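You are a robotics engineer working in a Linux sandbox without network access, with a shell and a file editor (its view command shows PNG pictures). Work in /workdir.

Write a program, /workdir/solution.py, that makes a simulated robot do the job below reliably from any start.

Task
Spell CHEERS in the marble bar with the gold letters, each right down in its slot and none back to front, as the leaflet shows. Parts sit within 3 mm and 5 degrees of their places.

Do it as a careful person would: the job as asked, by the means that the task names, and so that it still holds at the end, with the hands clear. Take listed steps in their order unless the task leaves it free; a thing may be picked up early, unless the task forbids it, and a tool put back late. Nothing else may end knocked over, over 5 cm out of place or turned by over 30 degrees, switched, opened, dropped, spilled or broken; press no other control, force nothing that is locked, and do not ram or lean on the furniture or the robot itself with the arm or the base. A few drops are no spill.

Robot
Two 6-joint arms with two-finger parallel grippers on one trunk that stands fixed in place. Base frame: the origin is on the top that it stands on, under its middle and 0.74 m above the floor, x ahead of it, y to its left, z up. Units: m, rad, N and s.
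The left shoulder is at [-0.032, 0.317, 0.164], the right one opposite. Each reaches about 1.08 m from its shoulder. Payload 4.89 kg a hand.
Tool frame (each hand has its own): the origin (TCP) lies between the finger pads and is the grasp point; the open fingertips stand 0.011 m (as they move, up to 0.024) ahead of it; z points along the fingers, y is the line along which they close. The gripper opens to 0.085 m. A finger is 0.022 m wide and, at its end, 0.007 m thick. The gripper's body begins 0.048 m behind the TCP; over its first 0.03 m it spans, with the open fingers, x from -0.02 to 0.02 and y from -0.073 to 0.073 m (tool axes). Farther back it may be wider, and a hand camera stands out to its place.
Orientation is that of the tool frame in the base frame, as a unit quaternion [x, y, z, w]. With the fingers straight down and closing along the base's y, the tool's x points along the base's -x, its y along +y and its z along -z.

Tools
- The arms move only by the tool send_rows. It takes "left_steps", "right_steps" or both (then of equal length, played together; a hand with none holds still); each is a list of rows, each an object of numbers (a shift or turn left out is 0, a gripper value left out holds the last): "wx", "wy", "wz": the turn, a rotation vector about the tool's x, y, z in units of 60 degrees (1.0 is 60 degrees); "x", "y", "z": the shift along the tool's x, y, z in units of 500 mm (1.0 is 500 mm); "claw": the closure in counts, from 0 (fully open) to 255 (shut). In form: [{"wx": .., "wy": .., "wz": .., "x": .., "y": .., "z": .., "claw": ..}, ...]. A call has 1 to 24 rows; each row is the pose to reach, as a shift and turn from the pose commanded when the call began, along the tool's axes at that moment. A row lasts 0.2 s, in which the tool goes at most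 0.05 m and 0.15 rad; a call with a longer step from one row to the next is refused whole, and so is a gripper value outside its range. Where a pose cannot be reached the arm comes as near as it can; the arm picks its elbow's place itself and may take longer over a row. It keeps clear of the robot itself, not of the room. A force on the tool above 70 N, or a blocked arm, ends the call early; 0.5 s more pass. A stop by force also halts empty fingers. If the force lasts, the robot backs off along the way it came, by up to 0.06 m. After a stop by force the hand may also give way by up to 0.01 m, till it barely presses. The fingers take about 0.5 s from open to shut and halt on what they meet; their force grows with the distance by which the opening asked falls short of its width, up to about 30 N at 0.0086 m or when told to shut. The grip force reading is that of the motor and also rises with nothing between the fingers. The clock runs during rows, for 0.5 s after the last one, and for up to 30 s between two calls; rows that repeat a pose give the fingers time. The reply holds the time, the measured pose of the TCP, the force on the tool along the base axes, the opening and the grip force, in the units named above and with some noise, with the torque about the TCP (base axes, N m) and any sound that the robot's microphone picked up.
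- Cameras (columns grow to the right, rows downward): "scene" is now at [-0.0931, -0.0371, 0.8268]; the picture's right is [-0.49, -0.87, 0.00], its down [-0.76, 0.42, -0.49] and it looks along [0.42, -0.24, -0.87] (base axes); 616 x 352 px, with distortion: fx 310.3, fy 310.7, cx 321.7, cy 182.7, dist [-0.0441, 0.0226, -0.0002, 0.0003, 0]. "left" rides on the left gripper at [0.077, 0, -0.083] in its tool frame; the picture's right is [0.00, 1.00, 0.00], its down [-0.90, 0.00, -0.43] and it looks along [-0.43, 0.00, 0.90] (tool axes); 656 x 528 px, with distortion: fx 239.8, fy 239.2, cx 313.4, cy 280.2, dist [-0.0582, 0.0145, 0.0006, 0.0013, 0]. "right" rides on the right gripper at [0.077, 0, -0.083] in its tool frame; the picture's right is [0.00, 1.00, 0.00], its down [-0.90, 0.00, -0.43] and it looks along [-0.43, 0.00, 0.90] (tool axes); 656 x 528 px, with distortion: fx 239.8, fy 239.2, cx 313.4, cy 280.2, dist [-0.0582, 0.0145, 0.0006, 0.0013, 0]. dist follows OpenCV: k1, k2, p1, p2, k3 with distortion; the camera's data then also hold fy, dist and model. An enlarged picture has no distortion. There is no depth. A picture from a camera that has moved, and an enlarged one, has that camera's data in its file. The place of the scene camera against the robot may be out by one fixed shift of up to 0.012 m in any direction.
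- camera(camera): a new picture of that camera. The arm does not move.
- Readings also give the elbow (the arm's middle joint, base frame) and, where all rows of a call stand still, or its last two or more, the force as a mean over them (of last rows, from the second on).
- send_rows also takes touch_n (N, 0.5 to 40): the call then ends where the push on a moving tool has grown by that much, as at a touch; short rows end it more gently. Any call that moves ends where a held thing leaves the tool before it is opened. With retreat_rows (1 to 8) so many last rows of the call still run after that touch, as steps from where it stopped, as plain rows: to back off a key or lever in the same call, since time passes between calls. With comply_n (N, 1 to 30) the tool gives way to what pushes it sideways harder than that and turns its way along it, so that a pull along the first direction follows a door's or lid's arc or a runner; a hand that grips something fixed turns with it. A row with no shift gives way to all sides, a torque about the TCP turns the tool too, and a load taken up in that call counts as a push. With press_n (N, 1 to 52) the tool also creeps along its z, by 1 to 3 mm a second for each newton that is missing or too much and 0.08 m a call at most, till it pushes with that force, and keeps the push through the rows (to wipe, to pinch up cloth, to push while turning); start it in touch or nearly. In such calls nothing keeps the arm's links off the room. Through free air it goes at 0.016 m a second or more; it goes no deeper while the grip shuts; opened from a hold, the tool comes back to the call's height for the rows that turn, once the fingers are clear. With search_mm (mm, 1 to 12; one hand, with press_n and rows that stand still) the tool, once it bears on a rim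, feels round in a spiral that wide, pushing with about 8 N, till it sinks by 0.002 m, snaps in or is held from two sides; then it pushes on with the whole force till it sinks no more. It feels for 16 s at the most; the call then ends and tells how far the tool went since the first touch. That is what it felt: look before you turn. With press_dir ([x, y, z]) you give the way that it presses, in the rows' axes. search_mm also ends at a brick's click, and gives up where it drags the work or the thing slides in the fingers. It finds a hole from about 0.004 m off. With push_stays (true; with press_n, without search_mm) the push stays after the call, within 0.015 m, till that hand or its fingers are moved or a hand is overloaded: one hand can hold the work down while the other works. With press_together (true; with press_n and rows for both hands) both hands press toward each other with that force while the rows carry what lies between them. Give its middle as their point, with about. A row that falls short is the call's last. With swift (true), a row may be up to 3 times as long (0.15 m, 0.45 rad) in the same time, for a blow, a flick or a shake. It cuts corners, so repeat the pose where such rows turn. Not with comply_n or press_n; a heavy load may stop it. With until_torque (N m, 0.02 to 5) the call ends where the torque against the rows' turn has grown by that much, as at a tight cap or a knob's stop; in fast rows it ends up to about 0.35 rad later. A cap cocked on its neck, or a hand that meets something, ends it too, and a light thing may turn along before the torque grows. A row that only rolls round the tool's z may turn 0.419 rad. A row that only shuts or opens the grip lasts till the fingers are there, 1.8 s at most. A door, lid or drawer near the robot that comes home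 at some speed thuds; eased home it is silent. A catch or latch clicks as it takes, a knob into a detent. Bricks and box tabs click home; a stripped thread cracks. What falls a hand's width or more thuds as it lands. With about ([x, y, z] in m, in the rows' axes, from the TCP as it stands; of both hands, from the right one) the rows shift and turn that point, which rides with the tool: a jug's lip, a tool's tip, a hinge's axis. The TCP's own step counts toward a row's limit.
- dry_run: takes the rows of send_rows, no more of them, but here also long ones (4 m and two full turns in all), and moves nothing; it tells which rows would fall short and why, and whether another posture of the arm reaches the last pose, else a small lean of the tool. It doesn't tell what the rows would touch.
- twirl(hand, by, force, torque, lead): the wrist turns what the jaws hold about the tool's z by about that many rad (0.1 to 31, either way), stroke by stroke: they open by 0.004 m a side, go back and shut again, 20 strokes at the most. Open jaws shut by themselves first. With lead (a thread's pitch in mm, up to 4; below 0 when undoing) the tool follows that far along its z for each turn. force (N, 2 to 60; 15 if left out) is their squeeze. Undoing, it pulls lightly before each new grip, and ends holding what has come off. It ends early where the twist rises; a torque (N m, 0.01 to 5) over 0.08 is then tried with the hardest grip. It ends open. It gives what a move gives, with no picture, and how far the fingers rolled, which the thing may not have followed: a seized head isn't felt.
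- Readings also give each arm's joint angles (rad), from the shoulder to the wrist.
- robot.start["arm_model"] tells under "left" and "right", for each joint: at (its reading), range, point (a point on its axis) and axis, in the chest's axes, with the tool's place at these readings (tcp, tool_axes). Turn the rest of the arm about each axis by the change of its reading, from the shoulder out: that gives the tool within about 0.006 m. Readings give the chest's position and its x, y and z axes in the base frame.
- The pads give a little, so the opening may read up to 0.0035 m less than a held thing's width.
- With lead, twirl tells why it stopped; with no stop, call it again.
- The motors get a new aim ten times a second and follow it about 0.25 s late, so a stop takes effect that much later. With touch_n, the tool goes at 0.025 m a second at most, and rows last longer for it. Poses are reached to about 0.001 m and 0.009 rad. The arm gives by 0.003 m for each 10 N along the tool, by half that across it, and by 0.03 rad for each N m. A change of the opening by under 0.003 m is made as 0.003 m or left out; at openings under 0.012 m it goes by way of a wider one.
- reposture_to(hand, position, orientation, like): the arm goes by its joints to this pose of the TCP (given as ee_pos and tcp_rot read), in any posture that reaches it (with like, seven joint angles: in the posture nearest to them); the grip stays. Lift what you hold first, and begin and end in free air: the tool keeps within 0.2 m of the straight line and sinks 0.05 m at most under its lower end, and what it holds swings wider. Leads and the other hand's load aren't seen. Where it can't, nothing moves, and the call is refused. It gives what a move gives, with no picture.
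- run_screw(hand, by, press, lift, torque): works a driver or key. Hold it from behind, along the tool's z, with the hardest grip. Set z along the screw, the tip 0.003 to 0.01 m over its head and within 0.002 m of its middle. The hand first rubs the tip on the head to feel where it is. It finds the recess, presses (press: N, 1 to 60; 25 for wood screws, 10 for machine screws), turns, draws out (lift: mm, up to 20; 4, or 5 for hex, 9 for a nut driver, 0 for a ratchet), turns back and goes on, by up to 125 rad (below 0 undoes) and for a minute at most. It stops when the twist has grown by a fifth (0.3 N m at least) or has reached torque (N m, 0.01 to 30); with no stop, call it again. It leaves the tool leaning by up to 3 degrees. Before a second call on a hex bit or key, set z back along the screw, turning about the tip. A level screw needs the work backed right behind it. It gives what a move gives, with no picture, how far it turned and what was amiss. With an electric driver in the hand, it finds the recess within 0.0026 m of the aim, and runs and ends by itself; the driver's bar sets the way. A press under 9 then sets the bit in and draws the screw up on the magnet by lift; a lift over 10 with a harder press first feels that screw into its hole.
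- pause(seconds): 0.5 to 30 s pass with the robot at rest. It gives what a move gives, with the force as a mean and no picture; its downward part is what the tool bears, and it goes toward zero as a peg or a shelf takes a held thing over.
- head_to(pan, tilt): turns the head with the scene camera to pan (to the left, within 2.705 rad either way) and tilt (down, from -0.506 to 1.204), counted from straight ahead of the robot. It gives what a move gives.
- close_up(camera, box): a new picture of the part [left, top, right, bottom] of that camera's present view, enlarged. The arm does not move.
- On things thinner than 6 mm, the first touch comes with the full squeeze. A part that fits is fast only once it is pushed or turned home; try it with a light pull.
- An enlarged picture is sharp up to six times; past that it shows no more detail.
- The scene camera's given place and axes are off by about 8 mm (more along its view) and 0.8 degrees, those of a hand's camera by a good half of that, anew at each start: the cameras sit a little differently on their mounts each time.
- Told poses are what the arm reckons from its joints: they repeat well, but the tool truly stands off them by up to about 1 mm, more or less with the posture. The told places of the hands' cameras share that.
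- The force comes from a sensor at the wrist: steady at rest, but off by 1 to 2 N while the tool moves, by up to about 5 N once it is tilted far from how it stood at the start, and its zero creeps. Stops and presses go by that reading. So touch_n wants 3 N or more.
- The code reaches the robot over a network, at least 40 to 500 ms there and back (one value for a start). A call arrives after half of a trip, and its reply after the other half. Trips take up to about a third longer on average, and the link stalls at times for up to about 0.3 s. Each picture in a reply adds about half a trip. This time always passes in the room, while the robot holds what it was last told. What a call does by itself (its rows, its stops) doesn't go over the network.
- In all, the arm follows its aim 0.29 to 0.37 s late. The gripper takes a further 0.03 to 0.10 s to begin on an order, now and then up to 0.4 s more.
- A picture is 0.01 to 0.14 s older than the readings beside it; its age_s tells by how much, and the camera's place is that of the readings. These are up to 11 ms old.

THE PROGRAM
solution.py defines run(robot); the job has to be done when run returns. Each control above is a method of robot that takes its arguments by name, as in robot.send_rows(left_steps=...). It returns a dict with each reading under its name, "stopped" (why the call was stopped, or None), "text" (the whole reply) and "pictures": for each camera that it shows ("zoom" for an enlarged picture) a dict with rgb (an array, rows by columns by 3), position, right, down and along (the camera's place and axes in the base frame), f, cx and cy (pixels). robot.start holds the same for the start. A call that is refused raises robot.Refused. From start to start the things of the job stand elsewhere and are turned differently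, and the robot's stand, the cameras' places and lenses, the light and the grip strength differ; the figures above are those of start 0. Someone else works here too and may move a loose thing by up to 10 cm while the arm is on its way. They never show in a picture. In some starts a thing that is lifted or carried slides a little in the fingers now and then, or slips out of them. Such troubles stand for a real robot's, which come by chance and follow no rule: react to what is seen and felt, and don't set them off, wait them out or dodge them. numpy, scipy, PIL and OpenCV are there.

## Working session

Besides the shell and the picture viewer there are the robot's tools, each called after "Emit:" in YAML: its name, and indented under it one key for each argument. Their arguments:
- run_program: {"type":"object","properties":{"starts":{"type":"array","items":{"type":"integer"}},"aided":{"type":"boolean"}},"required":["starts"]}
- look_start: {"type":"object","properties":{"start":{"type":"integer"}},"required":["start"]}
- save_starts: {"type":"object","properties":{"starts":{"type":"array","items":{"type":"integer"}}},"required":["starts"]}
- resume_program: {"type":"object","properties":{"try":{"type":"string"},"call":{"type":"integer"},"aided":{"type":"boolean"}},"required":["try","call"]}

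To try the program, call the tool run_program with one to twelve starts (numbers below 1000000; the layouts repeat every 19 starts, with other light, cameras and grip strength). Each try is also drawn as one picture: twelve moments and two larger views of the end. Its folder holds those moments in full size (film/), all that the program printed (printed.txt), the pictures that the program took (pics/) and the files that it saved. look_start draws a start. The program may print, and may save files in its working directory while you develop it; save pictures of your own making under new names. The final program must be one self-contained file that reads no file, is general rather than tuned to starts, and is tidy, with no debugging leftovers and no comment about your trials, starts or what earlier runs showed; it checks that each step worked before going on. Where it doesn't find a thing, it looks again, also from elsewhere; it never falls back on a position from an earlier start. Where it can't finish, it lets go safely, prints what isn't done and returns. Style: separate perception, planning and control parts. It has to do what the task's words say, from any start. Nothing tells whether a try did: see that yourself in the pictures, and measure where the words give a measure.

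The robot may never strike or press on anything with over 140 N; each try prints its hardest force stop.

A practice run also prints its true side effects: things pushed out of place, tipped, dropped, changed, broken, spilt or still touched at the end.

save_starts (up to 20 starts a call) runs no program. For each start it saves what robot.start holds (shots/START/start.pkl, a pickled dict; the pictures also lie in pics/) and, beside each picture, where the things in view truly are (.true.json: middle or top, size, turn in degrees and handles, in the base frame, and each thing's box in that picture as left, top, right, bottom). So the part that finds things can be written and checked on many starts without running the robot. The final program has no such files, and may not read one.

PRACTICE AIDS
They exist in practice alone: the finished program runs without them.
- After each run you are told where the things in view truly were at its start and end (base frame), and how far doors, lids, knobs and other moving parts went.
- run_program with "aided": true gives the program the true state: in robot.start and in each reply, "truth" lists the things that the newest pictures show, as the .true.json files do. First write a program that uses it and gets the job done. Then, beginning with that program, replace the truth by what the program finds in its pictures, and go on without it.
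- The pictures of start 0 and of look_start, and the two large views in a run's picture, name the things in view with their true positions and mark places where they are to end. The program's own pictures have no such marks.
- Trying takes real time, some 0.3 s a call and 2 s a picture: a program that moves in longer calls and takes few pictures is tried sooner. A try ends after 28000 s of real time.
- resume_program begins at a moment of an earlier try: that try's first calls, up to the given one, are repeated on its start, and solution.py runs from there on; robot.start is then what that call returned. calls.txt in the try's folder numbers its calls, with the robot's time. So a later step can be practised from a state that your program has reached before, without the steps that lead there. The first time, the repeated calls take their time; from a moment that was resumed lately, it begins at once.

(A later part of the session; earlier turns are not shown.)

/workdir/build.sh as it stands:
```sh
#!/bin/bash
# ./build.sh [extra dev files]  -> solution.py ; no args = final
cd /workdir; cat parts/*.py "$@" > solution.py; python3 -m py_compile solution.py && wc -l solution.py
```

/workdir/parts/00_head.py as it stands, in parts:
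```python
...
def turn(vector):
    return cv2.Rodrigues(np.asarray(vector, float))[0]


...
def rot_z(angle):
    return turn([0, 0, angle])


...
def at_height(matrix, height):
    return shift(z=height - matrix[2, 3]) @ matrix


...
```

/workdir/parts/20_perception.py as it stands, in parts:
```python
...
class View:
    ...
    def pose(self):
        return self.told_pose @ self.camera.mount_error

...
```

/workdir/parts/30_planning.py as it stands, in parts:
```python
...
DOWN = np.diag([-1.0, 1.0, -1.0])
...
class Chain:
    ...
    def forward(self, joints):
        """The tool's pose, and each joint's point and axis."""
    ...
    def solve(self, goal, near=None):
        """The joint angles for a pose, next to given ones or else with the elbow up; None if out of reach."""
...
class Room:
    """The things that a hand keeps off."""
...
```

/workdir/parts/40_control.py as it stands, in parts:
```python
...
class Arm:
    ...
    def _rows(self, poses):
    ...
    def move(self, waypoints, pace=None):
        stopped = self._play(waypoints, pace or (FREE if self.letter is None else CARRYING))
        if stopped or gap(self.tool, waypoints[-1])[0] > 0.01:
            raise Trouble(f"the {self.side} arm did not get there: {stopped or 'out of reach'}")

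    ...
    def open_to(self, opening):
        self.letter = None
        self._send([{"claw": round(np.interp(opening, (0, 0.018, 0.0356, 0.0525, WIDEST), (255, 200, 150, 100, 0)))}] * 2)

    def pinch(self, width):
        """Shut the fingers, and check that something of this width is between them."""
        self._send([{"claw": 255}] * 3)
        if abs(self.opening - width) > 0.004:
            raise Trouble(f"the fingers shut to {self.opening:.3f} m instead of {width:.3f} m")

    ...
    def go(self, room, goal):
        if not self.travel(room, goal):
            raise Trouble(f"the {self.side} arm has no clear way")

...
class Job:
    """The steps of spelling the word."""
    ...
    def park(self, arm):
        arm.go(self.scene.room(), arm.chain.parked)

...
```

```bash
cd /workdir; for s in 16 13 4; do echo == $s; grep -v -E "recognise|find_row|find_bar|track_bar|park|choose_grip|let_go|dry_run|touch_n| take #" runs/013_start$s/log.txt | cut -c1-250; done
```

```text
== 16
  calibrate #11-20  -> [V8 V11 V14 V17 V20] (-4.3 -4.0 -1.3 | 0.2 -0.1 0.0)(184.5 -312.4 28.0 | 0.0 0.0 -88.7)TRUE m [0.185, -0.313, 0.014] {'yaw': -89.0, 'tilt': 0}
survey #0-20 [J] -> None 
  feel #28-29 [left (160.2 -147.9 43.8 | 180.0 0.0 -88.8) 6] -> False (160.3 -147.5 44.4 | 179.9 0.1 -88.8) F [ 0.1  0.3 -0.1]
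     @31 send_rows {} ['F [-1.0, -6.2, -0.2] T [-0.09, -0.04, -0.33] w 0.0276 at [0.1441, -0.0369, 0.0432]']
     @32 send_rows {} ['F [0.8, -7.0, -0.3] T [0.01, 0.03, -0.21] w 0.0276 at [0.1266, 0.0768, 0.0445]']
     @33 send_rows {} ['stopped in row 2 (left hand): the force on the tool passed its limit at 70 N (the readings are from after the stop); the commanded pose is now the mea', 'F [-0.2, 0.5, -0.2] T [-0.05, -0.07, 0.01] w 0.0372 at [0.1264, 0.0771, 
drag_bar #20-34 [J] -> None 
locate_bar #34-37 [J] -> V37 (161.2 -86.7 28.0 | 0.0 0.0 -85.1)TRUE m [0.162, -0.087, 0.014] {'yaw': -85.0, 'tilt': 0}
read_rack #37-49 [J] -> None 
    locate_bar #51-55 [J] -> V55 (161.6 -89.6 28.0 | 0.0 0.0 -85.5)TRUE m [0.162, -0.087, 0.014] {'yaw': -85.0, 'tilt': 0}
  calibrate #51-64  -> [V55 V58 V61 V64] (2.4 -1.5 4.2 | 0.2 -0.1 0.0)(161.6 -87.8 28.0 | 0.0 0.0 -85.6)TRUE m [0.162, -0.087, 0.014] {'yaw': -85.0, 'tilt': 0}
    feel #72-73 [right (290.7 -468.0 77.9 | 180.0 -0.0 -90.3) 6] -> False (290.3 -468.2 78.0 | -180.0 -0.2 -90.5) F [ 0.2  0.2 -0.1]
    find_in_hand #85-85 [V85 C (199.3 93.1 123.9 | 179.9 0.4 -86.0) (12.2 -0.2 56.1 | -179.9 0.3 -0.1)] -> [(11.0 -0.1 71.9 | 179.8 -3.8 0.2) 0.9809] 
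  bring #79-85 [J 0] -> None C(200.0 82.7 51.9 | -0.2 4.2 -86.2) mid [0.2003 0.0805 0.0824] TRUE c [0.2, 0.081, 0.083] {'yaw': -86.0, 'tilt': 4} F [-0.2  0.8  1.2]
    feel #90-91 [right (146.6 92.8 95.0 | -179.8 -3.8 -85.4) 5] -> True (146.4 92.7 98.8 | -180.0 -3.7 -85.1) F [-0.4  0.   1.6]
  insert #85-91 [J (148.2 77.2 28.0 | 0.0 0.0 -85.6)] -> True C(147.8 77.1 27.8 | -0.2 0.0 -85.3) mid [0.1479 0.0771 0.0583] TRUE c [0.148, 0.078, 0.058] {'yaw': -85.0, 'tilt': 0} F [-0.4  0.   1.6]
  sits_well #93-99 [J C(147.5 78.1 27.7 | 0.0 0.2 -85.9) 0] -> True (-1.0 -0.6 -0.3 | 0.0 0.2 -0.3)C(147.5 78.1 27.7 | 0.0 0.2 -85.9) mid [0.1475 0.078  0.0582] TRUE c [0.148, 0.078, 0.058] {'yaw': -85.0, 'tilt': 0}
set_letter #49-99 [J 0] -> None 
    feel #106-107 [right (290.8 -543.4 77.1 | -180.0 -0.1 -90.5) 6] -> False (290.9 -543.3 76.9 | -179.8 -0.1 -90.3) F [-0.3 -0.6  1. ]
    find_in_hand #124-124 [V124 H (204.4 27.8 125.5 | 180.0 0.0 -85.2) (12.0 0.1 56.8 | 179.8 0.0 0.2)] -> [(13.8 -0.0 53.6 | -180.0 -0.1 0.7) 0.9515] 
  bring #113-124 [J 1] -> None H(205.6 14.0 71.9 | 0.0 0.1 -85.9) mid [0.2056 0.014  0.1024] TRUE h [0.205, 0.015, 0.102] {'yaw': -85.0, 'tilt': 0} F [-1.1 -0.3  0.4]
    feel #129-130 [right (152.4 25.2 77.6 | 180.0 -0.1 -84.9) 5] -> True (152.5 25.2 81.3 | 180.0 0.0 -84.8) F [-0.6  0.   1. ]
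  insert #124-130 [J (153.7 11.3 28.0 | 0.0 0.0 -85.6)] -> True H(153.8 11.4 27.7 | 0.0 0.1 -85.5) mid [0.1538 0.0114 0.0582] TRUE h [0.154, 0.012, 0.059] {'yaw': -85.0, 'tilt': 0} F [-0.6  0.   1. ]
  sits_well #132-138 [J H(154.0 12.4 28.6 | -0.1 0.2 -85.4) 1] -> True (-1.1 0.4 0.6 | -0.1 0.2 0.2)H(154.0 12.4 28.6 | -0.1 0.2 -85.4) mid [0.1541 0.0123 0.0591] TRUE h [0.154, 0.012, 0.059] {'yaw': -85.0, 'tilt': 0}
set_letter #99-138 [J 1] -> None 
    feel #145-146 [right (290.6 -24.9 79.9 | 180.0 0.1 -90.4) 6] -> False (291.9 -24.5 80.2 | 179.8 -0.0 -90.6) F [-0.4  0.6  1.3]
    find_in_hand #158-158 [V158 E (211.0 -51.4 123.7 | 179.9 0.1 -85.7) (-0.5 -0.2 56.4 | -179.8 0.4 -0.2)] -> [(-0.0 -0.6 56.2 | -180.0 0.5 0.4) 0.9498] 
  bring #152-158 [J 2] -> None E(211.5 -51.3 67.5 | -0.1 -0.4 -86.1) mid [ 0.2115 -0.0511  0.098 ] TRUE e [0.211, -0.05, 0.098] {'yaw': -86.0, 'tilt': 0} F [-0.9  0.4  0.6]
    feel #161-162 [right (158.9 -55.1 80.2 | 180.0 0.5 -85.2) 5] -> True (159.1 -55.1 84.1 | -180.0 0.6 -85.2) F [-1.1 -0.4  1.6]
  insert #158-162 [J (159.4 -54.5 28.0 | 0.0 0.0 -85.5)] -> True E(159.7 -54.4 27.9 | 0.0 0.2 -85.6) mid [ 0.1596 -0.0545  0.0584] TRUE e [0.159, -0.054, 0.059] {'yaw': -85.0, 'tilt': 0} F [-1.1 -0.4  1.6]
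  sits_well #164-170 [J E(159.2 -53.5 28.6 | -0.1 0.2 -85.6) 2] -> True (-1.1 -0.1 0.6 | -0.1 0.2 -0.1)E(159.2 -53.5 28.6 | -0.1 0.2 -85.6) mid [ 0.1593 -0.0536  0.0591] TRUE e [0.159, -0.054, 0.059] {'yaw': -85.0, 'tilt': 0}
set_letter #138-170 [J 2] -> None 
    feel #178-179 [right (289.9 -328.9 79.8 | -179.8 0.1 89.6) 6] -> False (289.8 -328.7 80.0 | -180.0 -0.2 89.8) F [-0.6  0.   1.2]
    find_in_hand #191-191 [V191 E (217.1 -116.5 123.0 | -179.9 0.4 -85.4) (-0.0 0.1 55.3 | -179.8 0.2 0.2)] -> [(2.0 -0.2 57.2 | 180.0 0.5 0.4) 0.9844] 
  bring #185-191 [J 3] -> None E(217.5 -118.1 65.8 | 0.1 -0.1 -85.8) mid [ 0.2174 -0.118   0.0963] TRUE e [0.217, -0.117, 0.096] {'yaw': -85.0, 'tilt': 0} F [-0.3 -0.2  1.2]
    feel #196-197 [right (164.6 -118.5 81.3 | -180.0 0.5 -85.2) 5] -> True (164.5 -118.6 85.8 | -179.9 0.7 -85.4) F [-1.6 -0.9  2.1]
  insert #191-197 [J (164.9 -120.0 28.0 | 0.0 0.0 -85.6)] -> True E(164.9 -119.9 28.5 | 0.1 0.2 -85.8) mid [ 0.1648 -0.12    0.059 ] TRUE e [0.165, -0.119, 0.059] {'yaw': -85.0, 'tilt': 0} F [-1.6 -0.9  2.1]
  sits_well #199-205 [J E(165.2 -119.3 28.3 | -0.1 0.2 -85.6) 3] -> True (-0.6 0.4 0.3 | -0.1 0.2 -0.1)E(165.2 -119.3 28.3 | -0.1 0.2 -85.6) mid [ 0.1652 -0.1195  0.0588] TRUE e [0.165, -0.119, 0.059] {'yaw': -85.0, 'tilt': 0}
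set_letter #170-205 [J 3] -> None 
    feel #212-213 [right (290.7 -176.5 80.1 | -180.0 -0.0 -90.5) 6] -> False (290.5 -176.5 80.7 | -179.8 -0.1 -90.5) F [-0.4 -0.3  1.5]
       @221 send_rows {} ['stopped in row 6 (right hand): the held thing left the tool; the commanded pose is now the measured one', 'F [0.2, -0.1, 1.1] T [0.05, 0.01, -0.02] w 0.0 at [0.2353, -0.1764, 0.1234]']
    !! bring #221 Dropped('the letter R slipped out of the fingers')
  !! set_letter #221 Dropped('the letter R slipped out of the fingers')
real 395 cpu 10 clock 387.8
== 13
  calibrate #11-20  -> [V8 V11 V14 V17 V20] (2.1 -2.2 -7.9 | -0.3 0.5 -0.1)(223.2 -278.0 28.0 | 0.0 0.0 -89.0)TRUE m [0.223, -0.279, 0.014] {'yaw': -89.0, 'tilt': 0}
survey #0-20 [J] -> None 
  feel #28-29 [left (199.1 -113.7 43.8 | -180.0 0.0 -89.1) 6] -> False (199.0 -113.5 43.2 | 179.8 -0.1 -89.0) F [0.5 0.5 0.7]
     @31 send_rows {} ['F [0.5, -6.0, 0.0] T [-0.11, 0.06, -0.19] w 0.0278 at [0.161, -0.0141, 0.043]']
     @32 send_rows {} ['F [0.2, -5.5, -0.1] T [-0.28, -0.02, 0.03] w 0.0278 at [0.1282, 0.0736, 0.0433]']
drag_bar #20-34 [J] -> None 
locate_bar #34-37 [J] -> V37 (178.7 -85.1 28.0 | 0.0 0.0 -79.5)TRUE m [0.179, -0.085, 0.014] {'yaw': -80.0, 'tilt': 0}
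  feel #44-45 [left (188.1 -250.8 43.8 | 180.0 0.0 100.5) 6] -> False (188.5 -251.1 43.4 | 180.0 -0.2 100.3) F [-0.2  0.3  0.6]
drag_bar #37-49 [J] -> None 
locate_bar #49-52 [J] -> V52 (147.5 -85.7 28.0 | 0.0 0.0 -89.0)TRUE m [0.148, -0.086, 0.014] {'yaw': -89.0, 'tilt': 0}
read_rack #52-64 [J] -> None 
    locate_bar #66-70 [J] -> V70 (139.9 -93.3 28.0 | 0.0 0.0 -88.9)TRUE m [0.148, -0.086, 0.014] {'yaw': -89.0, 'tilt': 0}
  calibrate #66-79  -> [V70 V73 V76 V79] (8.3 1.1 8.9 | -0.3 -0.1 0.5)(147.3 -86.2 28.0 | 0.0 0.0 -89.4)TRUE m [0.148, -0.086, 0.014] {'yaw': -89.0, 'tilt': 0}
    feel #87-88 [right (290.7 -466.1 78.9 | 179.9 0.2 -89.5) 6] -> False (290.6 -466.0 78.7 | 179.6 0.6 -89.5) F [0.3 0.  0.3]
    find_in_hand #100-100 [V100 C (198.1 90.1 123.7 | 179.8 0.0 -89.6) (11.2 -0.4 55.6 | -179.7 0.2 -0.0)] -> [(12.8 -0.7 54.5 | -179.8 0.3 0.7) 0.9873] 
  bring #94-100 [J 0] -> None C(198.7 77.3 69.2 | 0.1 -0.3 -90.3) mid [0.1987 0.0775 0.0997] TRUE c [0.199, 0.077, 0.099] {'yaw': -90.0, 'tilt': 0} F [-0.4  0.3 -0.4]
    feel #105-106 [right (144.3 91.8 78.6 | 179.8 0.3 -88.7) 5] -> True (144.3 91.8 82.7 | 179.9 -0.1 -88.7) F [-0.3  0.3  1. ]
  insert #100-106 [J (145.1 79.3 28.0 | 0.0 0.0 -89.4)] -> True C(145.2 79.0 28.2 | 0.1 -0.4 -89.4) mid [0.1451 0.0792 0.0587] TRUE c [0.145, 0.079, 0.058] {'yaw': -89.0, 'tilt': 0} F [-0.3  0.3  1. ]
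  sits_well #108-114 [J C(145.1 79.7 28.1 | 0.1 0.3 -89.3) 0] -> True (-0.4 0.0 0.1 | 0.1 0.3 0.1)C(145.1 79.7 28.1 | 0.1 0.3 -89.3) mid [0.145  0.0796 0.0586] TRUE c [0.145, 0.078, 0.058] {'yaw': -89.0, 'tilt': 0}
set_letter #64-114 [J 0] -> None 
    feel #121-122 [right (291.1 -542.8 79.4 | -179.8 0.3 -90.3) 6] -> False (291.2 -542.8 79.4 | -179.8 0.3 -90.1) F [-0.3 -0.1  0.4]
    find_in_hand #139-139 [V139 H (197.8 26.3 123.8 | -179.7 0.3 -89.2) (12.1 0.1 55.9 | -180.0 0.1 0.2)] -> [(2.4 -0.6 62.8 | -179.8 -17.8 0.5) 0.9948] 
  bring #128-139 [J 1] -> None H(198.8 24.3 61.0 | 0.5 18.1 -89.6) mid [0.1986 0.0148 0.09  ] TRUE h [0.199, 0.011, 0.091] {'yaw': -89.0, 'tilt': 14} F [-0.1 -1.1 -1. ]
    feel #144-145 [right (145.2 34.6 83.1 | 179.6 -17.8 -88.8) 5] -> True (144.6 34.6 102.4 | 179.5 -17.3 -88.6) F [0.4 0.  0.7]
         @146 send_rows {'press_n': 10, 'press_dir': [-0.29772034331347713, -0.00760185556474427, 0.9546228621656191], 'search_mm': 4} ['the right tool went since the first touch: [0.002, 0.0088, -0.0067]', 'F [1.5, 1.7, 7.4] T [-0.36, -0.21, 0.1] w 
    press #145-146 [right [-0. -0. -1.] 10] -> None (146.7 44.0 95.6 | -179.8 -17.9 -90.1) F [1.5 1.7 7.4]
  insert #139-146 [J (145.9 13.2 28.0 | 0.0 0.0 -89.4)] -> True H(147.4 22.4 36.5 | 0.5 -0.1 -90.5) mid [0.1472 0.0225 0.067 ] TRUE h [0.148, 0.018, 0.073] {'yaw': -90.0, 'tilt': 15} F [1.5 1.7 7.4]
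  sits_well #148-154 [J H(147.4 18.2 40.6 | -0.0 -7.5 -88.9) 1] -> False (-5.0 1.5 12.6 | -0.0 -7.5 0.5)H(147.4 18.2 40.6 | -0.0 -7.5 -88.9) mid [0.1473 0.0222 0.0709] TRUE h [0.148, 0.022, 0.072] {'yaw': -89.0, 'tilt': 18}
set_letter #114-154 [J 1] -> None 
    feel #161-162 [right (290.0 -23.5 80.3 | -179.6 0.2 -90.9) 6] -> False (288.8 -24.0 80.0 | -179.8 -0.1 -90.6) F [-0.4 -0.6 -0.3]
    find_in_hand #174-174 [V174 E (198.7 -51.8 124.6 | 180.0 -0.3 -89.1) (0.2 -0.1 56.7 | -179.8 -0.3 0.3)] -> [(0.3 -0.3 56.7 | -179.8 -0.0 0.6) 0.9604] 
  bring #168-174 [J 2] -> None E(199.0 -52.4 67.9 | 0.2 -0.3 -89.7) mid [ 0.1989 -0.0523  0.0984] TRUE e [0.199, -0.053, 0.098] {'yaw': -89.0, 'tilt': 0} F [ 0.7 -0.2 -0.7]
    feel #179-180 [right (148.5 -52.6 80.7 | 179.8 -0.0 -89.2) 5] -> True (148.8 -52.7 100.6 | 179.7 0.2 -89.1) F [-0.1  0.2 -0.9]
         @181 send_rows {'press_n': 10, 'press_dir': [0.002870604075378828, -0.005631338126995766, 0.9999800236320435], 'search_mm': 4} ['the right tool went since the first touch: [-0.0003, -0.0023, 0.0005]', 'stopped in row 8 (right hand): it sank 
    press #180-181 [right [-0. -0. -1.] 10] -> None (148.2 -54.9 85.4 | -180.0 1.1 -88.2) F [0.6 0.4 0.6]
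  insert #174-181 [J (148.6 -52.9 28.0 | 0.0 0.0 -89.8)] -> True E(148.5 -54.1 28.7 | 0.2 1.1 -88.8) mid [ 0.1484 -0.0547  0.0592] TRUE e [0.149, -0.055, 0.059] {'yaw': -88.0, 'tilt': 1} F [0.6 0.4 0.6]
  sits_well #183-189 [J E(148.7 -52.8 28.0 | 0.1 0.1 -88.8) 2] -> True (-0.1 0.1 -0.0 | 0.1 0.1 1.0)E(148.7 -52.8 28.0 | 0.1 0.1 -88.8) mid [ 0.1487 -0.0529  0.0585] TRUE e [0.149, -0.054, 0.059] {'yaw': -89.0, 'tilt': 0}
set_letter #154-189 [J 2] -> None 
    feel #197-198 [right (290.6 -328.1 80.3 | -179.6 0.1 89.5) 6] -> False (291.0 -328.2 80.3 | -179.8 0.1 89.5) F [ 0.2 -0.5  0.8]
    find_in_hand #211-211 [V211 E (199.9 -118.6 124.1 | -179.3 0.5 -89.5) (0.4 0.0 55.9 | 179.6 0.5 0.0)] -> [(0.8 -0.6 56.0 | -179.9 0.5 0.7) 0.955] 
  bring #204-211 [J 3] -> None E(201.2 -119.0 68.1 | 0.8 0.0 -90.2) mid [ 0.2007 -0.119   0.0986] TRUE e [0.201, -0.119, 0.098] {'yaw': -90.0, 'tilt': 1} F [ 0.  -0.4 -0.5]
    feel #216-217 [right (149.0 -119.1 80.0 | 179.9 0.5 -89.1) 5] -> True (149.1 -119.2 84.2 | 179.6 0.6 -89.1) F [-0.6 -0.5 -0.1]
  insert #211-217 [J (149.5 -119.5 28.0 | 0.0 0.0 -89.7)] -> True E(149.3 -119.5 28.2 | -0.3 0.1 -89.8) mid [ 0.1495 -0.1195  0.0587] TRUE e [0.15, -0.12, 0.059] {'yaw': -89.0, 'tilt': 0} F [-0.6 -0.5 -0.1]
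  sits_well #219-225 [J E(149.5 -118.5 28.3 | 0.0 0.2 -89.4) 3] -> True (-1.0 -0.1 0.3 | 0.0 0.2 0.3)E(149.5 -118.5 28.3 | 0.0 0.2 -89.4) mid [ 0.1495 -0.1186  0.0588] TRUE e [0.149, -0.12, 0.059] {'yaw': -89.0, 'tilt': 0}
set_letter #189-225 [J 3] -> None 
    feel #232-233 [right (290.2 -174.9 80.6 | -179.4 0.0 -91.0) 6] -> False (290.2 -174.7 80.0 | -179.4 0.2 -91.1) F [-0.5  0.1  0.8]
    find_in_hand #245-245 [V245 R (202.4 -185.8 124.6 | 180.0 -0.5 -89.8) (-0.3 -0.1 56.8 | 180.0 -0.3 -0.1)] -> [(0.8 0.1 78.8 | 179.3 0.2 1.1) 0.9845] 
  bring #239-245 [J 4] -> None R(202.3 -187.3 45.8 | -0.7 -0.6 -90.9) mid [ 0.2026 -0.187   0.0763] TRUE r [0.202, -0.188, 0.077] {'yaw': -90.0, 'tilt': 1} F [-0.4  0.3 -0.6]
    feel #250-251 [right (149.5 -185.0 102.8 | -179.3 0.1 -88.7) 5] -> True (149.5 -184.8 106.0 | -179.2 0.2 -88.7) F [0.5 0.5 0.2]
  insert #245-251 [J (150.3 -185.7 28.0 | 0.0 0.0 -89.7)] -> True R(150.5 -185.4 27.2 | 0.1 0.0 -89.8) mid [ 0.1504 -0.1854  0.0577] TRUE r [0.15, -0.187, 0.059] {'yaw': -89.0, 'tilt': 0} F [0.5 0.5 0.2]
  sits_well #253-259 [J R(151.1 -185.1 28.6 | 0.5 0.2 -89.4) 4] -> True (-0.6 0.8 0.6 | 0.5 0.2 0.4)R(151.1 -185.1 28.6 | 0.5 0.2 -89.4) mid [ 0.1509 -0.1852  0.0591] TRUE r [0.15, -0.186, 0.059] {'yaw': -89.0, 'tilt': 0}
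set_letter #225-259 [J 4] -> None 
    feel #269-270 [left (290.3 -99.3 80.0 | -179.9 0.1 89.9) 6] -> False (290.2 -99.5 80.7 | -179.7 0.2 89.7) F [ 0.3  0.7 -0.2]
    find_in_hand #283-283 [V283 S (202.6 -251.1 124.7 | -180.0 0.2 -89.7) (-0.1 0.1 56.5 | 179.7 0.1 0.2)] -> [(-0.6 0.9 56.2 | 179.9 -0.1 0.2) 0.9797] 
  bring #276-283 [J 5] -> None S(201.7 -250.4 68.5 | -0.1 0.2 -89.8) mid [ 0.2018 -0.2505  0.099 ] TRUE s [0.202, -0.251, 0.098] {'yaw': -90.0, 'tilt': 0} F [ 1.1  2.  -0.5]
    feel #288-289 [left (151.1 -252.7 80.2 | -179.9 -0.1 -89.1) 5] -> True (151.2 -252.6 88.7 | -179.9 0.1 -88.9) F [0.  0.8 0.4]
         @290 send_rows {'press_n': 10, 'press_dir': [0.0014002842577043142, 0.0014282899428584004, 0.9999979995939176], 'comply_n': 3} ['F [-1.0, 2.6, 10.1] T [-0.22, 0.11, 0.04] w 0.0141 at [0.1514, -0.2526, 0.0886]']
    press #289-290 [left [-0. -0. -1.] 10] -> None (151.4 -252.6 88.6 | -180.0 0.0 -88.8) F [-1.   2.6 10.1]
  insert #283-290 [J (150.3 -252.2 28.0 | 0.0 0.0 -89.3)] -> True S(150.5 -252.0 32.4 | -0.1 0.1 -89.0) mid [ 0.1506 -0.2521  0.0629] TRUE s [0.151, -0.252, 0.058] {'yaw': -89.0, 'tilt': 0} F [-1.   2.6 10.1]
  sits_well #292-298 [J S(150.9 -251.5 28.8 | 0.1 0.3 -88.8) 5] -> True (-0.7 0.6 0.8 | 0.1 0.3 0.4)S(150.9 -251.5 28.8 | 0.1 0.3 -88.8) mid [ 0.1508 -0.2516  0.0593] TRUE s [0.151, -0.252, 0.058] {'yaw': -89.0, 'tilt': 0}
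set_letter #259-298 [J 5] -> None 
real 498 cpu 12 clock 428.0
== 4
  calibrate #11-20  -> [V8 V11 V14 V17 V20] (-2.5 -3.5 -5.5 | 0.1 -0.0 0.0)(200.5 -347.0 28.0 | 0.0 0.0 -92.3)TRUE m [0.2, -0.347, 0.014] {'yaw': -92.0, 'tilt': 0}
survey #0-20 [J] -> None 
  feel #28-29 [left (185.6 -181.4 43.8 | -180.0 0.0 -92.3) 6] -> False (185.4 -181.8 43.2 | 179.9 0.1 -92.3) F [0.3 0.5 1.1]
     @31 send_rows {} ['F [-0.6, -7.5, -0.5] T [-0.15, 0.01, -0.31] w 0.0276 at [0.1621, -0.0757, 0.0429]']
     @32 send_rows {} ['F [0.1, -5.3, 0.2] T [-0.42, -0.03, -0.17] w 0.0276 at [0.1343, 0.0408, 0.0445]']
     @33 send_rows {} ['F [-0.2, -6.9, 0.0] T [-0.24, -0.13, -0.11] w 0.0276 at [0.1281, 0.0742, 0.0432]']
drag_bar #20-35 [J] -> None 
locate_bar #35-38 [J] -> V38 (168.0 -87.9 28.0 | 0.0 0.0 -83.7)TRUE m [0.167, -0.087, 0.014] {'yaw': -84.0, 'tilt': 0}
  feel #45-46 [left (165.3 -254.0 43.8 | -180.0 0.0 96.3) 6] -> False (165.4 -254.3 44.5 | -179.9 0.1 96.1) F [-0.5  1.8  0.9]
drag_bar #38-50 [J] -> None 
locate_bar #50-53 [J] -> V53 (149.6 -87.5 28.0 | 0.0 0.0 -89.3)TRUE m [0.149, -0.087, 0.014] {'yaw': -89.0, 'tilt': 0}
read_rack #53-65 [J] -> None 
    locate_bar #67-71 [J] -> V71 (151.3 -88.6 28.0 | 0.0 0.0 -89.5)TRUE m [0.149, -0.087, 0.014] {'yaw': -89.0, 'tilt': 0}
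  calibrate #67-80  -> [V71 V74 V77 V80] (0.8 1.6 -7.5 | 0.1 -0.3 0.1)(148.3 -88.3 28.0 | 0.0 0.0 -89.6)TRUE m [0.149, -0.087, 0.014] {'yaw': -89.0, 'tilt': 0}
    feel #90-91 [right (289.4 -521.0 80.0 | -179.0 17.0 -87.9) 6] -> False (289.5 -520.3 80.6 | -178.9 17.1 -87.9) F [-0.6  0.1  0. ]
    find_in_hand #102-102 [V102 C (199.3 88.6 123.8 | -179.6 17.1 -89.8) (29.1 -0.4 50.2 | 179.7 17.4 -0.0)] -> [(25.1 0.8 52.3 | -179.9 13.2 0.9) 0.9234] 
  bring #97-102 [J 0] -> None C(198.8 80.0 66.5 | 0.2 3.9 -90.7) mid [0.1987 0.0779 0.0969] TRUE c [0.199, 0.079, 0.097] {'yaw': -90.0, 'tilt': 0} F [-0.3 -0.3 -0.9]
    feel #107-108 [right (146.9 89.7 80.6 | -179.9 13.2 -88.9) 5] -> True (147.0 90.0 100.4 | -179.9 13.2 -89.1) F [-0.3  0.5 -0.3]
         @109 send_rows {'press_n': 10, 'press_dir': [0.22756562470318292, 0.0017816525777473446, 0.9737611165822666], 'search_mm': 4} ['the right tool went since the first touch: [-0.0012, 0.0071, -0.0064]', 'stopped in row 8 (right hand): it sank a
    press #108-109 [right [-0. -0. -1.] 10] -> None (145.9 97.2 93.3 | -179.5 12.2 -88.8) F [-0.1  0.   1.1]
  insert #102-109 [J (146.4 77.3 28.0 | 0.0 0.0 -89.8)] -> True C(145.7 83.7 36.9 | 0.3 -1.0 -89.8) mid [0.1456 0.0843 0.0674] TRUE c [0.146, 0.085, 0.073] {'yaw': -89.0, 'tilt': 15} F [-0.1  0.   1.1]
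  sits_well #111-117 [J C(146.0 85.1 30.9 | 0.4 -1.9 -90.5) 0] -> False (-7.8 -0.4 2.9 | 0.4 -1.9 -0.7)C(146.0 85.1 30.9 | 0.4 -1.9 -90.5) mid [0.1458 0.0861 0.0614] TRUE c [0.145, 0.141, 0.037] {'yaw': 91.0, 'tilt': 127}
set_letter #65-117 [J 0] -> None 
    feel #124-125 [right (289.9 -594.7 80.5 | -179.7 -0.1 -90.3) 6] -> False (289.6 -595.1 80.4 | -179.8 -0.1 -90.4) F [-0.8 -0.1 -0.2]
    find_in_hand #137-137 [V137 H (198.6 23.7 124.6 | -180.0 0.2 -89.5) (11.7 0.2 55.9 | -180.0 0.0 -0.1)] -> [(11.0 0.5 56.8 | -179.7 0.3 0.5) 0.9761] 
  bring #131-137 [J 1] -> None H(198.2 12.8 67.7 | 0.3 -0.1 -90.0) mid [0.198  0.0129 0.0982] TRUE h [0.199, 0.013, 0.099] {'yaw': -90.0, 'tilt': 0} F [-0.4  0.6  0.3]
    feel #142-143 [right (147.8 21.9 80.9 | 179.7 0.3 -89.2) 5] -> True (147.8 22.5 84.3 | 179.5 0.5 -89.0) F [-0.7  0.4  1.2]
  insert #137-143 [J (147.2 11.2 28.0 | 0.0 0.0 -89.7)] -> True H(147.0 11.9 27.4 | -0.2 0.2 -89.5) mid [0.1471 0.0118 0.0579] TRUE h [0.148, 0.012, 0.059] {'yaw': -89.0, 'tilt': 0} F [-0.7  0.4  1.2]
  sits_well #145-151 [J H(147.4 12.1 28.2 | 0.2 0.0 -89.5) 1] -> True (-0.9 0.2 0.2 | 0.2 0.0 0.2)H(147.4 12.1 28.2 | 0.2 0.0 -89.5) mid [0.1474 0.012  0.0587] TRUE h [0.148, 0.012, 0.059] {'yaw': -89.0, 'tilt': 0}
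set_letter #117-151 [J 1] -> None 
    feel #158-159 [right (289.6 -74.3 79.9 | -179.8 0.1 -90.4) 6] -> False (289.1 -74.0 79.5 | -179.5 -0.2 -90.4) F [-0.1  0.3  1. ]
    find_in_hand #171-171 [V171 E (199.2 -55.0 125.2 | -179.8 0.2 -90.0) (-0.5 0.3 56.8 | 179.6 -0.1 -0.2)] -> [(0.5 0.4 55.1 | -180.0 0.9 0.2) 0.9263] 
  bring #165-171 [J 2] -> None E(199.0 -55.3 70.1 | 0.3 -0.7 -90.2) mid [ 0.1989 -0.0549  0.1006] TRUE e [0.2, -0.054, 0.099] {'yaw': -90.0, 'tilt': 0} F [ 0.4 -0.1  0.3]
    feel #176-177 [right (148.7 -55.1 79.1 | 180.0 0.9 -89.4) 5] -> True (148.4 -54.9 84.6 | -179.9 0.6 -89.5) F [-0.6  0.1  1.2]
         @178 send_rows {'press_n': 10, 'press_dir': [0.00989456269173716, 0.0014563772016952395, 0.9999499870466451], 'comply_n': 3} ['F [-0.5, -0.2, 7.7] T [-0.23, -0.09, 0.04] w 0.0139 at [0.1487, -0.0548, 0.0845]']
    press #177-178 [right [-0. -0. -1.] 10] -> None (148.7 -54.8 84.5 | -180.0 0.6 -89.4) F [-0.5 -0.2  7.7]
  insert #171-178 [J (148.3 -54.7 28.0 | 0.0 0.0 -89.7)] -> True E(148.3 -54.7 29.4 | 0.0 -0.3 -89.6) mid [ 0.1483 -0.0546  0.0599] TRUE e [0.149, -0.054, 0.059] {'yaw': -89.0, 'tilt': 0} F [-0.5 -0.2  7.7]
  sits_well #180-186 [J E(148.4 -53.5 27.4 | 0.2 0.1 -89.9) 2] -> True (-1.2 0.1 -0.6 | 0.2 0.1 -0.2)E(148.4 -53.5 27.4 | 0.2 0.1 -89.9) mid [ 0.1483 -0.0536  0.0579] TRUE e [0.149, -0.054, 0.059] {'yaw': -90.0, 'tilt': 0}
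set_letter #151-186 [J 2] -> None 
    feel #194-195 [right (289.7 -379.5 80.3 | -179.9 0.1 89.7) 6] -> False (289.3 -379.8 80.4 | -179.7 0.3 90.0) F [-0.4  0.6  0.9]
    find_in_hand #206-206 [V206 E (201.0 -121.5 123.7 | 179.7 0.2 -89.2) (0.1 0.1 56.2 | -179.7 0.2 0.3)] -> [(-1.1 0.4 57.9 | -179.8 -1.4 0.4) 0.9769] 
  bring #201-206 [J 3] -> None E(200.3 -120.2 65.8 | -0.1 1.6 -89.6) mid [ 0.2003 -0.1211  0.0963] TRUE e [0.201, -0.123, 0.098] {'yaw': -89.0, 'tilt': 0} F [-0.6  0.7  0. ]
    feel #211-212 [right (149.9 -120.4 81.9 | 179.8 -1.4 -89.3) 5] -> True (149.5 -119.9 101.8 | 179.7 -1.6 -89.2) F [-0.7  0.3  0.9]
         @213 send_rows {'press_n': 10, 'press_dir': [-0.028241242614675047, -0.005856257675337718, 0.9995839816951947], 'search_mm': 4} ['the right tool went since the first touch: [-0.001, 0.0039, -0.0176]', 'stopped in row 8 (right hand): it sank 
    press #212-213 [right [-0. -0. -1.] 10] -> None (148.7 -116.2 84.1 | -179.8 -0.6 -89.1) F [0.2 0.  1. ]
  insert #206-213 [J (149.3 -120.7 28.0 | 0.0 0.0 -89.7)] -> True E(148.5 -115.7 26.2 | 0.4 0.8 -89.5) mid [ 0.1483 -0.1161  0.0567] TRUE e [0.149, -0.118, 0.06] {'yaw': -89.0, 'tilt': 3} F [0.2 0.  1. ]
  sits_well #215-221 [J E(148.7 -120.2 27.7 | 0.2 0.1 -89.6) 3] -> True (-0.5 -0.6 -0.3 | 0.2 0.1 0.1)E(148.7 -120.2 27.7 | 0.2 0.1 -89.6) mid [ 0.1486 -0.1203  0.0582] TRUE e [0.149, -0.12, 0.059] {'yaw': -89.0, 'tilt': 0}
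set_letter #186-221 [J 3] -> None 
    feel #228-229 [right (289.7 -225.8 80.4 | -179.7 -0.1 -90.4) 6] -> False (289.6 -225.7 80.1 | 180.0 -0.2 -90.0) F [-0.2  0.4  0.5]
    find_in_hand #241-241 [V241 R (202.4 -185.4 123.6 | 179.6 -0.2 -89.6) (0.1 0.6 55.6 | -179.7 0.0 -0.1)] -> [(-2.9 0.3 57.5 | -179.9 -2.4 0.1) 0.9644] 
  bring #235-241 [J 4] -> None R(201.7 -182.7 66.1 | -0.3 2.1 -89.7) mid [ 0.2019 -0.1839  0.0966] TRUE r [0.202, -0.186, 0.098] {'yaw': -89.0, 'tilt': 1} F [-0.3  0.6  0.4]
    feel #246-247 [right (150.7 -187.2 81.5 | 179.9 -2.4 -89.6) 5] -> True (151.5 -187.2 101.3 | -179.9 -2.4 -90.1) F [0.  1.3 1.6]
         @248 send_rows {'press_n': 10, 'press_dir': [-0.041029091644588095, 0.0014438683656651727, 0.9991569090402982], 'search_mm': 4} ['the right tool went since the first touch: [0.0005, 0.003, -0.0021]', 'F [-8.8, 2.3, 8.9] T [-0.05, 0.56, -0.01
    press #247-248 [right [-0. -0. -1.] 10] -> None (152.2 -184.0 99.2 | 179.5 -2.4 -90.0) F [-8.8  2.3  8.9]
  insert #241-249 [J (150.3 -186.7 28.0 | 0.0 0.0 -89.7)] -> False R(154.4 -185.0 64.3 | 0.8 -0.2 -90.1) mid [ 0.154  -0.1849  0.0948] TRUE r [0.154, -0.187, 0.098] {'yaw': -90.0, 'tilt': 6} F [ 0.   0.9 -0.6]
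    find_in_hand #255-255 [V255 R (202.1 -187.4 125.3 | 179.8 -2.5 -90.0) (-2.9 0.3 57.5 | -179.9 -2.4 0.1)] -> [(-2.1 0.5 56.1 | 179.8 0.3 0.4) 0.9635] 
  bring #249-255 [J 4] -> None R(201.3 -187.8 69.1 | -0.4 -2.8 -90.4) mid [ 0.2016 -0.1863  0.0996] TRUE r [0.202, -0.189, 0.102] {'yaw': -90.0, 'tilt': 6} F [0.2 0.3 0.3]
    feel #258-259 [right (150.5 -189.0 80.1 | -179.8 0.3 -89.3) 5] -> True (150.5 -188.8 99.8 | -179.8 0.3 -89.4) F [0.1 1.  1.6]
         @260 send_rows {'press_n': 10, 'press_dir': [0.005641466781363154, 0.0028607437933862805, 0.9999799947986476], 'search_mm': 4} ['the right tool went since the first touch: [-0.0038, -0.003, -0.0018]', 'F [7.1, -0.3, 9.6] T [-0.13, -0.45, -0.
    press #259-260 [right [-0. -0. -1.] 10] -> None (146.8 -191.6 97.9 | -178.5 0.5 -88.4) F [ 7.1 -0.3  9.6]
  insert #255-261 [J (150.1 -186.6 28.0 | 0.0 0.0 -89.7)] -> False R(143.8 -189.2 63.4 | 0.2 0.2 -88.7) mid [ 0.1437 -0.1893  0.0939] TRUE r [0.144, -0.192, 0.098] {'yaw': -88.0, 'tilt': 6} F [ 0.2  0.7 -0.1]
    find_in_hand #267-267 [V267 R (202.2 -188.4 124.1 | -180.0 0.5 -88.7) (-2.1 0.5 56.1 | 179.8 0.3 0.4)] -> [(-1.9 0.1 54.8 | -179.6 2.8 0.4) 0.9318] 
  bring #261-267 [J 4] -> None R(202.1 -186.0 69.3 | 0.4 -2.3 -89.1) mid [ 0.2019 -0.1848  0.0998] TRUE r [0.203, -0.188, 0.102] {'yaw': -89.0, 'tilt': 6} F [0.1 0.7 0.1]
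    feel #272-273 [right (150.1 -191.8 78.7 | 179.6 2.8 -89.4) 5] -> True (150.3 -191.7 97.7 | 179.9 2.6 -89.2) F [ 0.4 -0.1  0.7]
         @274 send_rows {'press_n': 10, 'press_dir': [0.04525614289056268, -0.0025073430761140617, 0.9989722692654526], 'search_mm': 4} ['the right tool went since the first touch: [0.0037, 0.0017, -0.0015]', 'F [-9.7, 4.6, 9.4] T [0.2, 0.72, 0.09] w
    press #273-274 [right [-0. -0. -1.] 10] -> None (154.0 -190.3 96.2 | 178.4 3.3 -90.5) F [-9.7  4.6  9.4]
  insert #267-275 [J (149.6 -187.2 28.0 | 0.0 0.0 -89.8)] -> False R(156.4 -187.6 64.3 | 0.1 -0.1 -91.1) mid [ 0.1564 -0.1876  0.0948] TRUE r [0.157, -0.19, 0.099] {'yaw': -90.0, 'tilt': 3} F [ 0.8  0.6 -0.5]
    find_in_hand #281-281 [V281 R (201.7 -192.0 123.0 | 179.5 2.8 -89.0) (-1.9 0.1 54.8 | -179.6 2.8 0.4)] -> [(3.3 0.5 50.6 | 180.0 6.4 0.4) 0.8913] 
  bring #275-281 [J 4] -> None R(200.8 -192.9 72.3 | -0.5 -3.7 -89.4) mid [ 0.201  -0.1909  0.1027] TRUE r [0.202, -0.19, 0.103] {'yaw': -89.0, 'tilt': 3} F [0.  1.  0.1]
    feel #286-287 [right (150.4 -189.7 74.7 | -179.9 6.4 -89.3) 5] -> True (150.2 -189.4 78.3 | -179.9 6.4 -88.9) F [0.6 0.3 0.7]
  insert #281-287 [J (149.9 -187.3 28.0 | 0.0 0.0 -89.7)] -> True R(149.8 -187.0 27.6 | 0.1 -0.0 -89.3) mid [ 0.1497 -0.187   0.0581] TRUE r [0.15, -0.187, 0.059] {'yaw': -89.0, 'tilt': 0} F [0.6 0.3 0.7]
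  sits_well #289-295 [J R(150.0 -186.5 27.6 | 0.1 -0.1 -89.4) 4] -> True (-0.8 0.1 -0.4 | 0.1 -0.1 0.3)R(150.0 -186.5 27.6 | 0.1 -0.1 -89.4) mid [ 0.15   -0.1864  0.0581] TRUE r [0.15, -0.187, 0.059] {'yaw': -89.0, 'tilt': 0}
set_letter #221-295 [J 4] -> None 
    feel #306-307 [left (290.8 -150.5 79.9 | 180.0 0.2 89.8) 6] -> False (290.9 -150.3 80.0 | 180.0 0.2 89.8) F [-0.7  0.5  0.9]
    find_in_hand #317-317 [V317 S (202.3 -253.0 124.7 | 180.0 -0.2 -89.7) (-0.1 -0.1 56.2 | 180.0 0.1 0.0)] -> [(-0.2 -0.4 56.4 | -179.7 0.3 0.0) 0.9305] 
  bring #310-317 [J 5] -> None S(202.7 -253.0 68.3 | 0.3 -0.4 -89.7) mid [ 0.2026 -0.2527  0.0988] TRUE s [0.202, -0.253, 0.099] {'yaw': -90.0, 'tilt': 0} F [-0.5  0.4  0.1]
    feel #320-321 [left (151.3 -253.4 80.4 | 179.7 0.3 -89.2) 5] -> True (151.2 -253.5 84.1 | 179.8 0.4 -89.4) F [-0.2  0.6  2. ]
  insert #317-321 [J (151.4 -253.0 28.0 | 0.0 0.0 -89.3)] -> True S(151.4 -252.9 27.7 | 0.0 0.2 -89.4) mid [ 0.1514 -0.253   0.0582] TRUE s [0.151, -0.253, 0.058] {'yaw': -89.0, 'tilt': 0} F [-0.2  0.6  2. ]
  sits_well #323-329 [J S(151.6 -253.1 27.7 | 0.1 -0.1 -89.4) 5] -> True (0.1 0.1 -0.3 | 0.1 -0.1 -0.1)S(151.6 -253.1 27.7 | 0.1 -0.1 -89.4) mid [ 0.1515 -0.2531  0.0582] TRUE s [0.151, -0.253, 0.058] {'yaw': -89.0, 'tilt': 0}
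set_letter #295-329 [J 5] -> None 
real 654 cpu 13 clock 494.1
```

View /workdir/runs/013_start6/film.png

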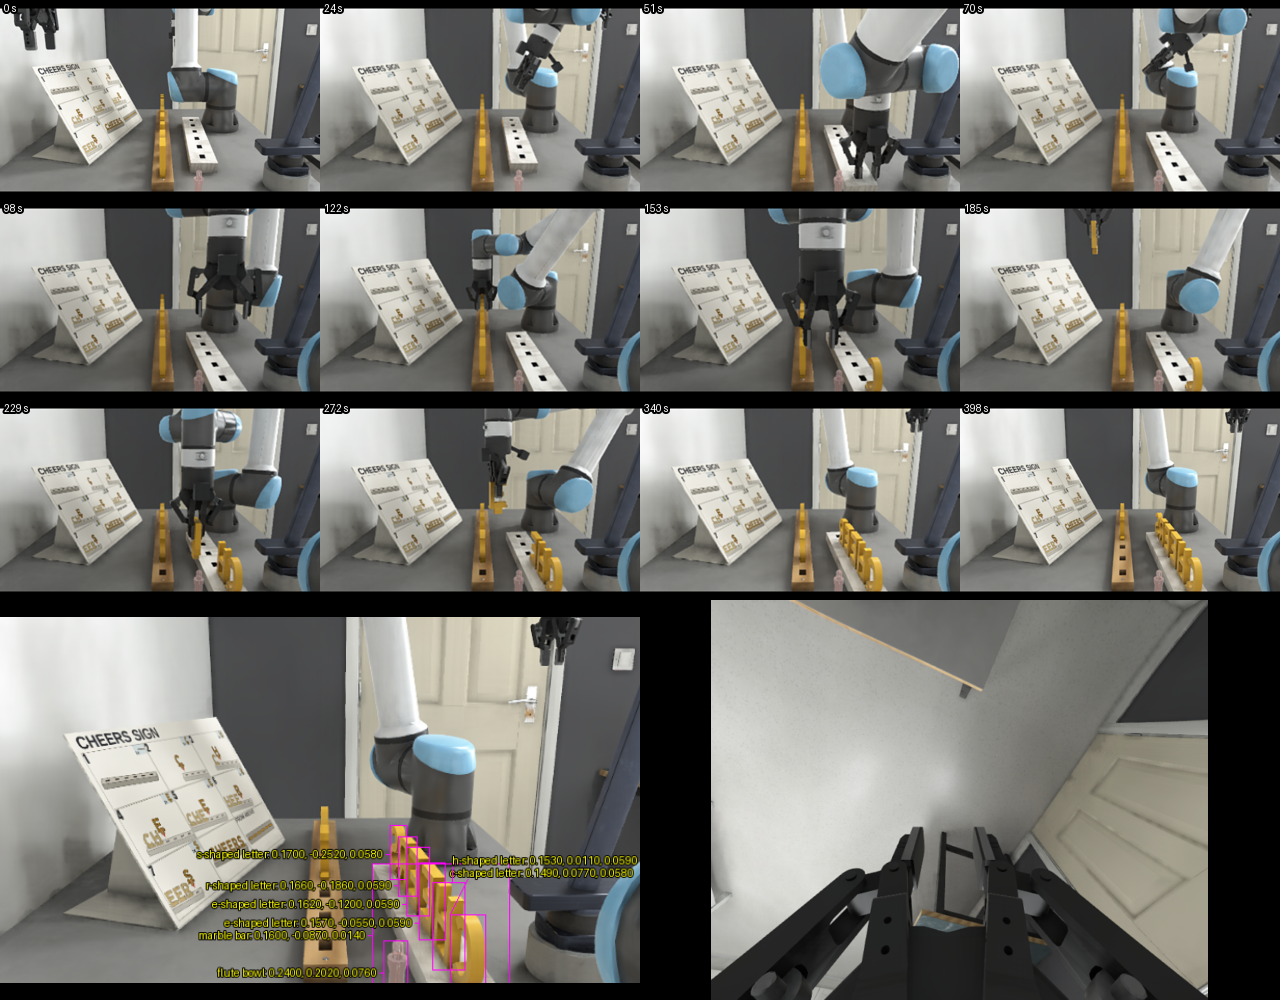

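```bash
cd /workdir
cat > solution.py <<'EOF'
def run(robot):
    def p(r): print({k:v for k,v in r.items() if k in('left_ee_pos','left_wrist_force','left_ft_torque','left_gripper_width','left_grasp_force','stopped')})
    p(robot.start)
    robot.close_up(camera='left',box=[200,200,430,420])
    for c in (178,172,166,160,158):
        p(robot.send_rows(left_steps=[{'claw':c}]*2))
    robot.close_up(camera='left',box=[200,200,430,420])
EOF
```

```text
(no output)
```

Emit:
resume_program:
  try: "013_start16"
  call: 32

```text
start 16: the program ran to its end; ended at 77 s after 7 calls; force stops 0; side effects: none; picture: runs/014_start16/film.png
truly, at the start (base frame, m): marble bar middle [0.185, -0.313, 0.014], turned -89.0 degrees; c-shaped letter middle [0.29, -0.48, 0.054], turned -90.0 degrees; h-shaped letter middle [0.29, -0.556, 0.055], turned -90.0 degrees; e-shaped letter middle [0.29, -0.024, 0.055], turned -90.0 degrees; e-shaped letter middle [0.29, -0.328, 0.055], turned 90.0 degrees; r-shaped letter middle [0.29, -0.176, 0.055], turned -90.0 degrees; s-shaped letter middle [0.29, -0.1, 0.054], turned 90.0 degrees; t-shaped letter middle [0.29, -0.252, 0.055], turned -90.0 degrees; flute bowl middle [0.24, 0.202, 0.076], turned -90.0 degrees; flute bowl middle [0.285, 0.274, 0.076], turned -90.0 degrees
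truly, at the end (base frame, m): marble bar middle [0.162, -0.087, 0.014], turned -85.0 degrees; c-shaped letter middle [0.29, -0.48, 0.054], turned -90.0 degrees; h-shaped letter middle [0.29, -0.556, 0.055], turned -90.0 degrees; e-shaped letter middle [0.29, -0.024, 0.055], turned -90.0 degrees; e-shaped letter middle [0.29, -0.328, 0.055], turned 90.0 degrees; r-shaped letter middle [0.29, -0.176, 0.055], turned -90.0 degrees; s-shaped letter middle [0.29, -0.1, 0.054], turned 90.0 degrees; flute bowl middle [0.24, 0.202, 0.076], turned -90.0 degrees; flute bowl middle [0.195, 0.276, 0.076], turned -90.0 degrees; flute bowl middle [0.285, 0.274, 0.076], turned -90.0 degrees; t-shaped letter middle [0.29, -0.252, 0.055], turned -90.0 degrees; serving board middle [0.225, 0.47, 0.009], turned -90.0 degrees
{'stopped': None, 'left_ee_pos': [0.1267, 0.0768, 0.0445], 'left_wrist_force': [0.8, -7.0, -0.3], 'left_ft_torque': [0.01, 0.03, -0.21], 'left_gripper_width': 0.0276, 'left_grasp_force': 34.9}
{'stopped': None, 'left_ee_pos': [0.1265, 0.0772, 0.0445], 'left_wrist_force': [0.5, -5.0, -0.4], 'left_ft_torque': [0.19, -0.21, -0.07], 'left_gripper_width': 0.0276, 'left_grasp_force': 21.1}
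{'stopped': None, 'left_ee_pos': [0.1264, 0.0772, 0.0447], 'left_wrist_force': [0.5, -0.3, -0.3], 'left_ft_torque': [0.02, -0.01, 0.01], 'left_gripper_width': 0.0276, 'left_grasp_force': 0.2}
{'stopped': None, 'left_ee_pos': [0.1264, 0.0772, 0.0447], 'left_wrist_force': [0.0, -0.4, -0.4], 'left_ft_torque': [0.05, -0.03, 0.02], 'left_gripper_width': 0.0304, 'left_grasp_force': 0.0}
{'stopped': None, 'left_ee_pos': [0.1264, 0.0772, 0.0447], 'left_wrist_force': [0.4, -0.2, -0.6], 'left_ft_torque': [0.03, 0.03, 0.0], 'left_gripper_width': 0.0304, 'left_grasp_force': 0.0}
{'stopped': None, 'left_ee_pos': [0.1264, 0.0772, 0.0447], 'left_wrist_force': [0.0, -0.2, -0.3], 'left_ft_torque': [0.04, -0.03, 0.01], 'left_gripper_width': 0.0336, 'left_grasp_force': 0.0}
```

```bash
cd /workdir
cat > dev/x6.py <<'EOF'

import pickle
def run(robot):
    j=Job(robot);L,R=j.arms;rng=np.random.default_rng(0);out=[]
    for a in j.arms: a.move([at_height(a.tool,.36)])
    j.park(R)
    for arm,home in ((L,pose(rot_z(.6)@DOWN,(.3,-.25,.33))),(R,pose(DOWN,(.33,-.42,.33)))):
        arm.go(Room([],j.scene.chains,floor=.2),home);arm.open_to(.034);n=0
        while n<300:
            az=rng.uniform(-np.pi,np.pi);lean=rng.choice([0,0,.3,.6,.9]);yaw=rng.uniform(-np.pi,np.pi)
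            p=(rng.uniform(.1,.28),rng.uniform(-.6,-.2),rng.choice([.025,.025,.085,.15]))
            T=pose(turn(-lean*rot_z(az)[:,1])@rot_z(yaw)@DOWN,p)
            q=arm.chain.solve(T)
            if q is None or np.hypot(p[0]-.06,p[1]+.42)<.1 or np.hypot(p[0]-.06,p[1]+.42)>.26: continue
            sweep=[arm.chain.forward(arm.joints+s*(q-arm.joints))[0] for s in (.25,.5,.75)]
            t=robot.dry_run(**{arm.side+'_steps':arm._rows(sweep+[T])})['text'];n+=1
            out.append((arm.side,T,q,t))
        j.park(arm)
    pickle.dump(out,open('probe.pkl','wb'))
EOF
./build.sh dev/x6.py
```

```text
1345 solution.py
```

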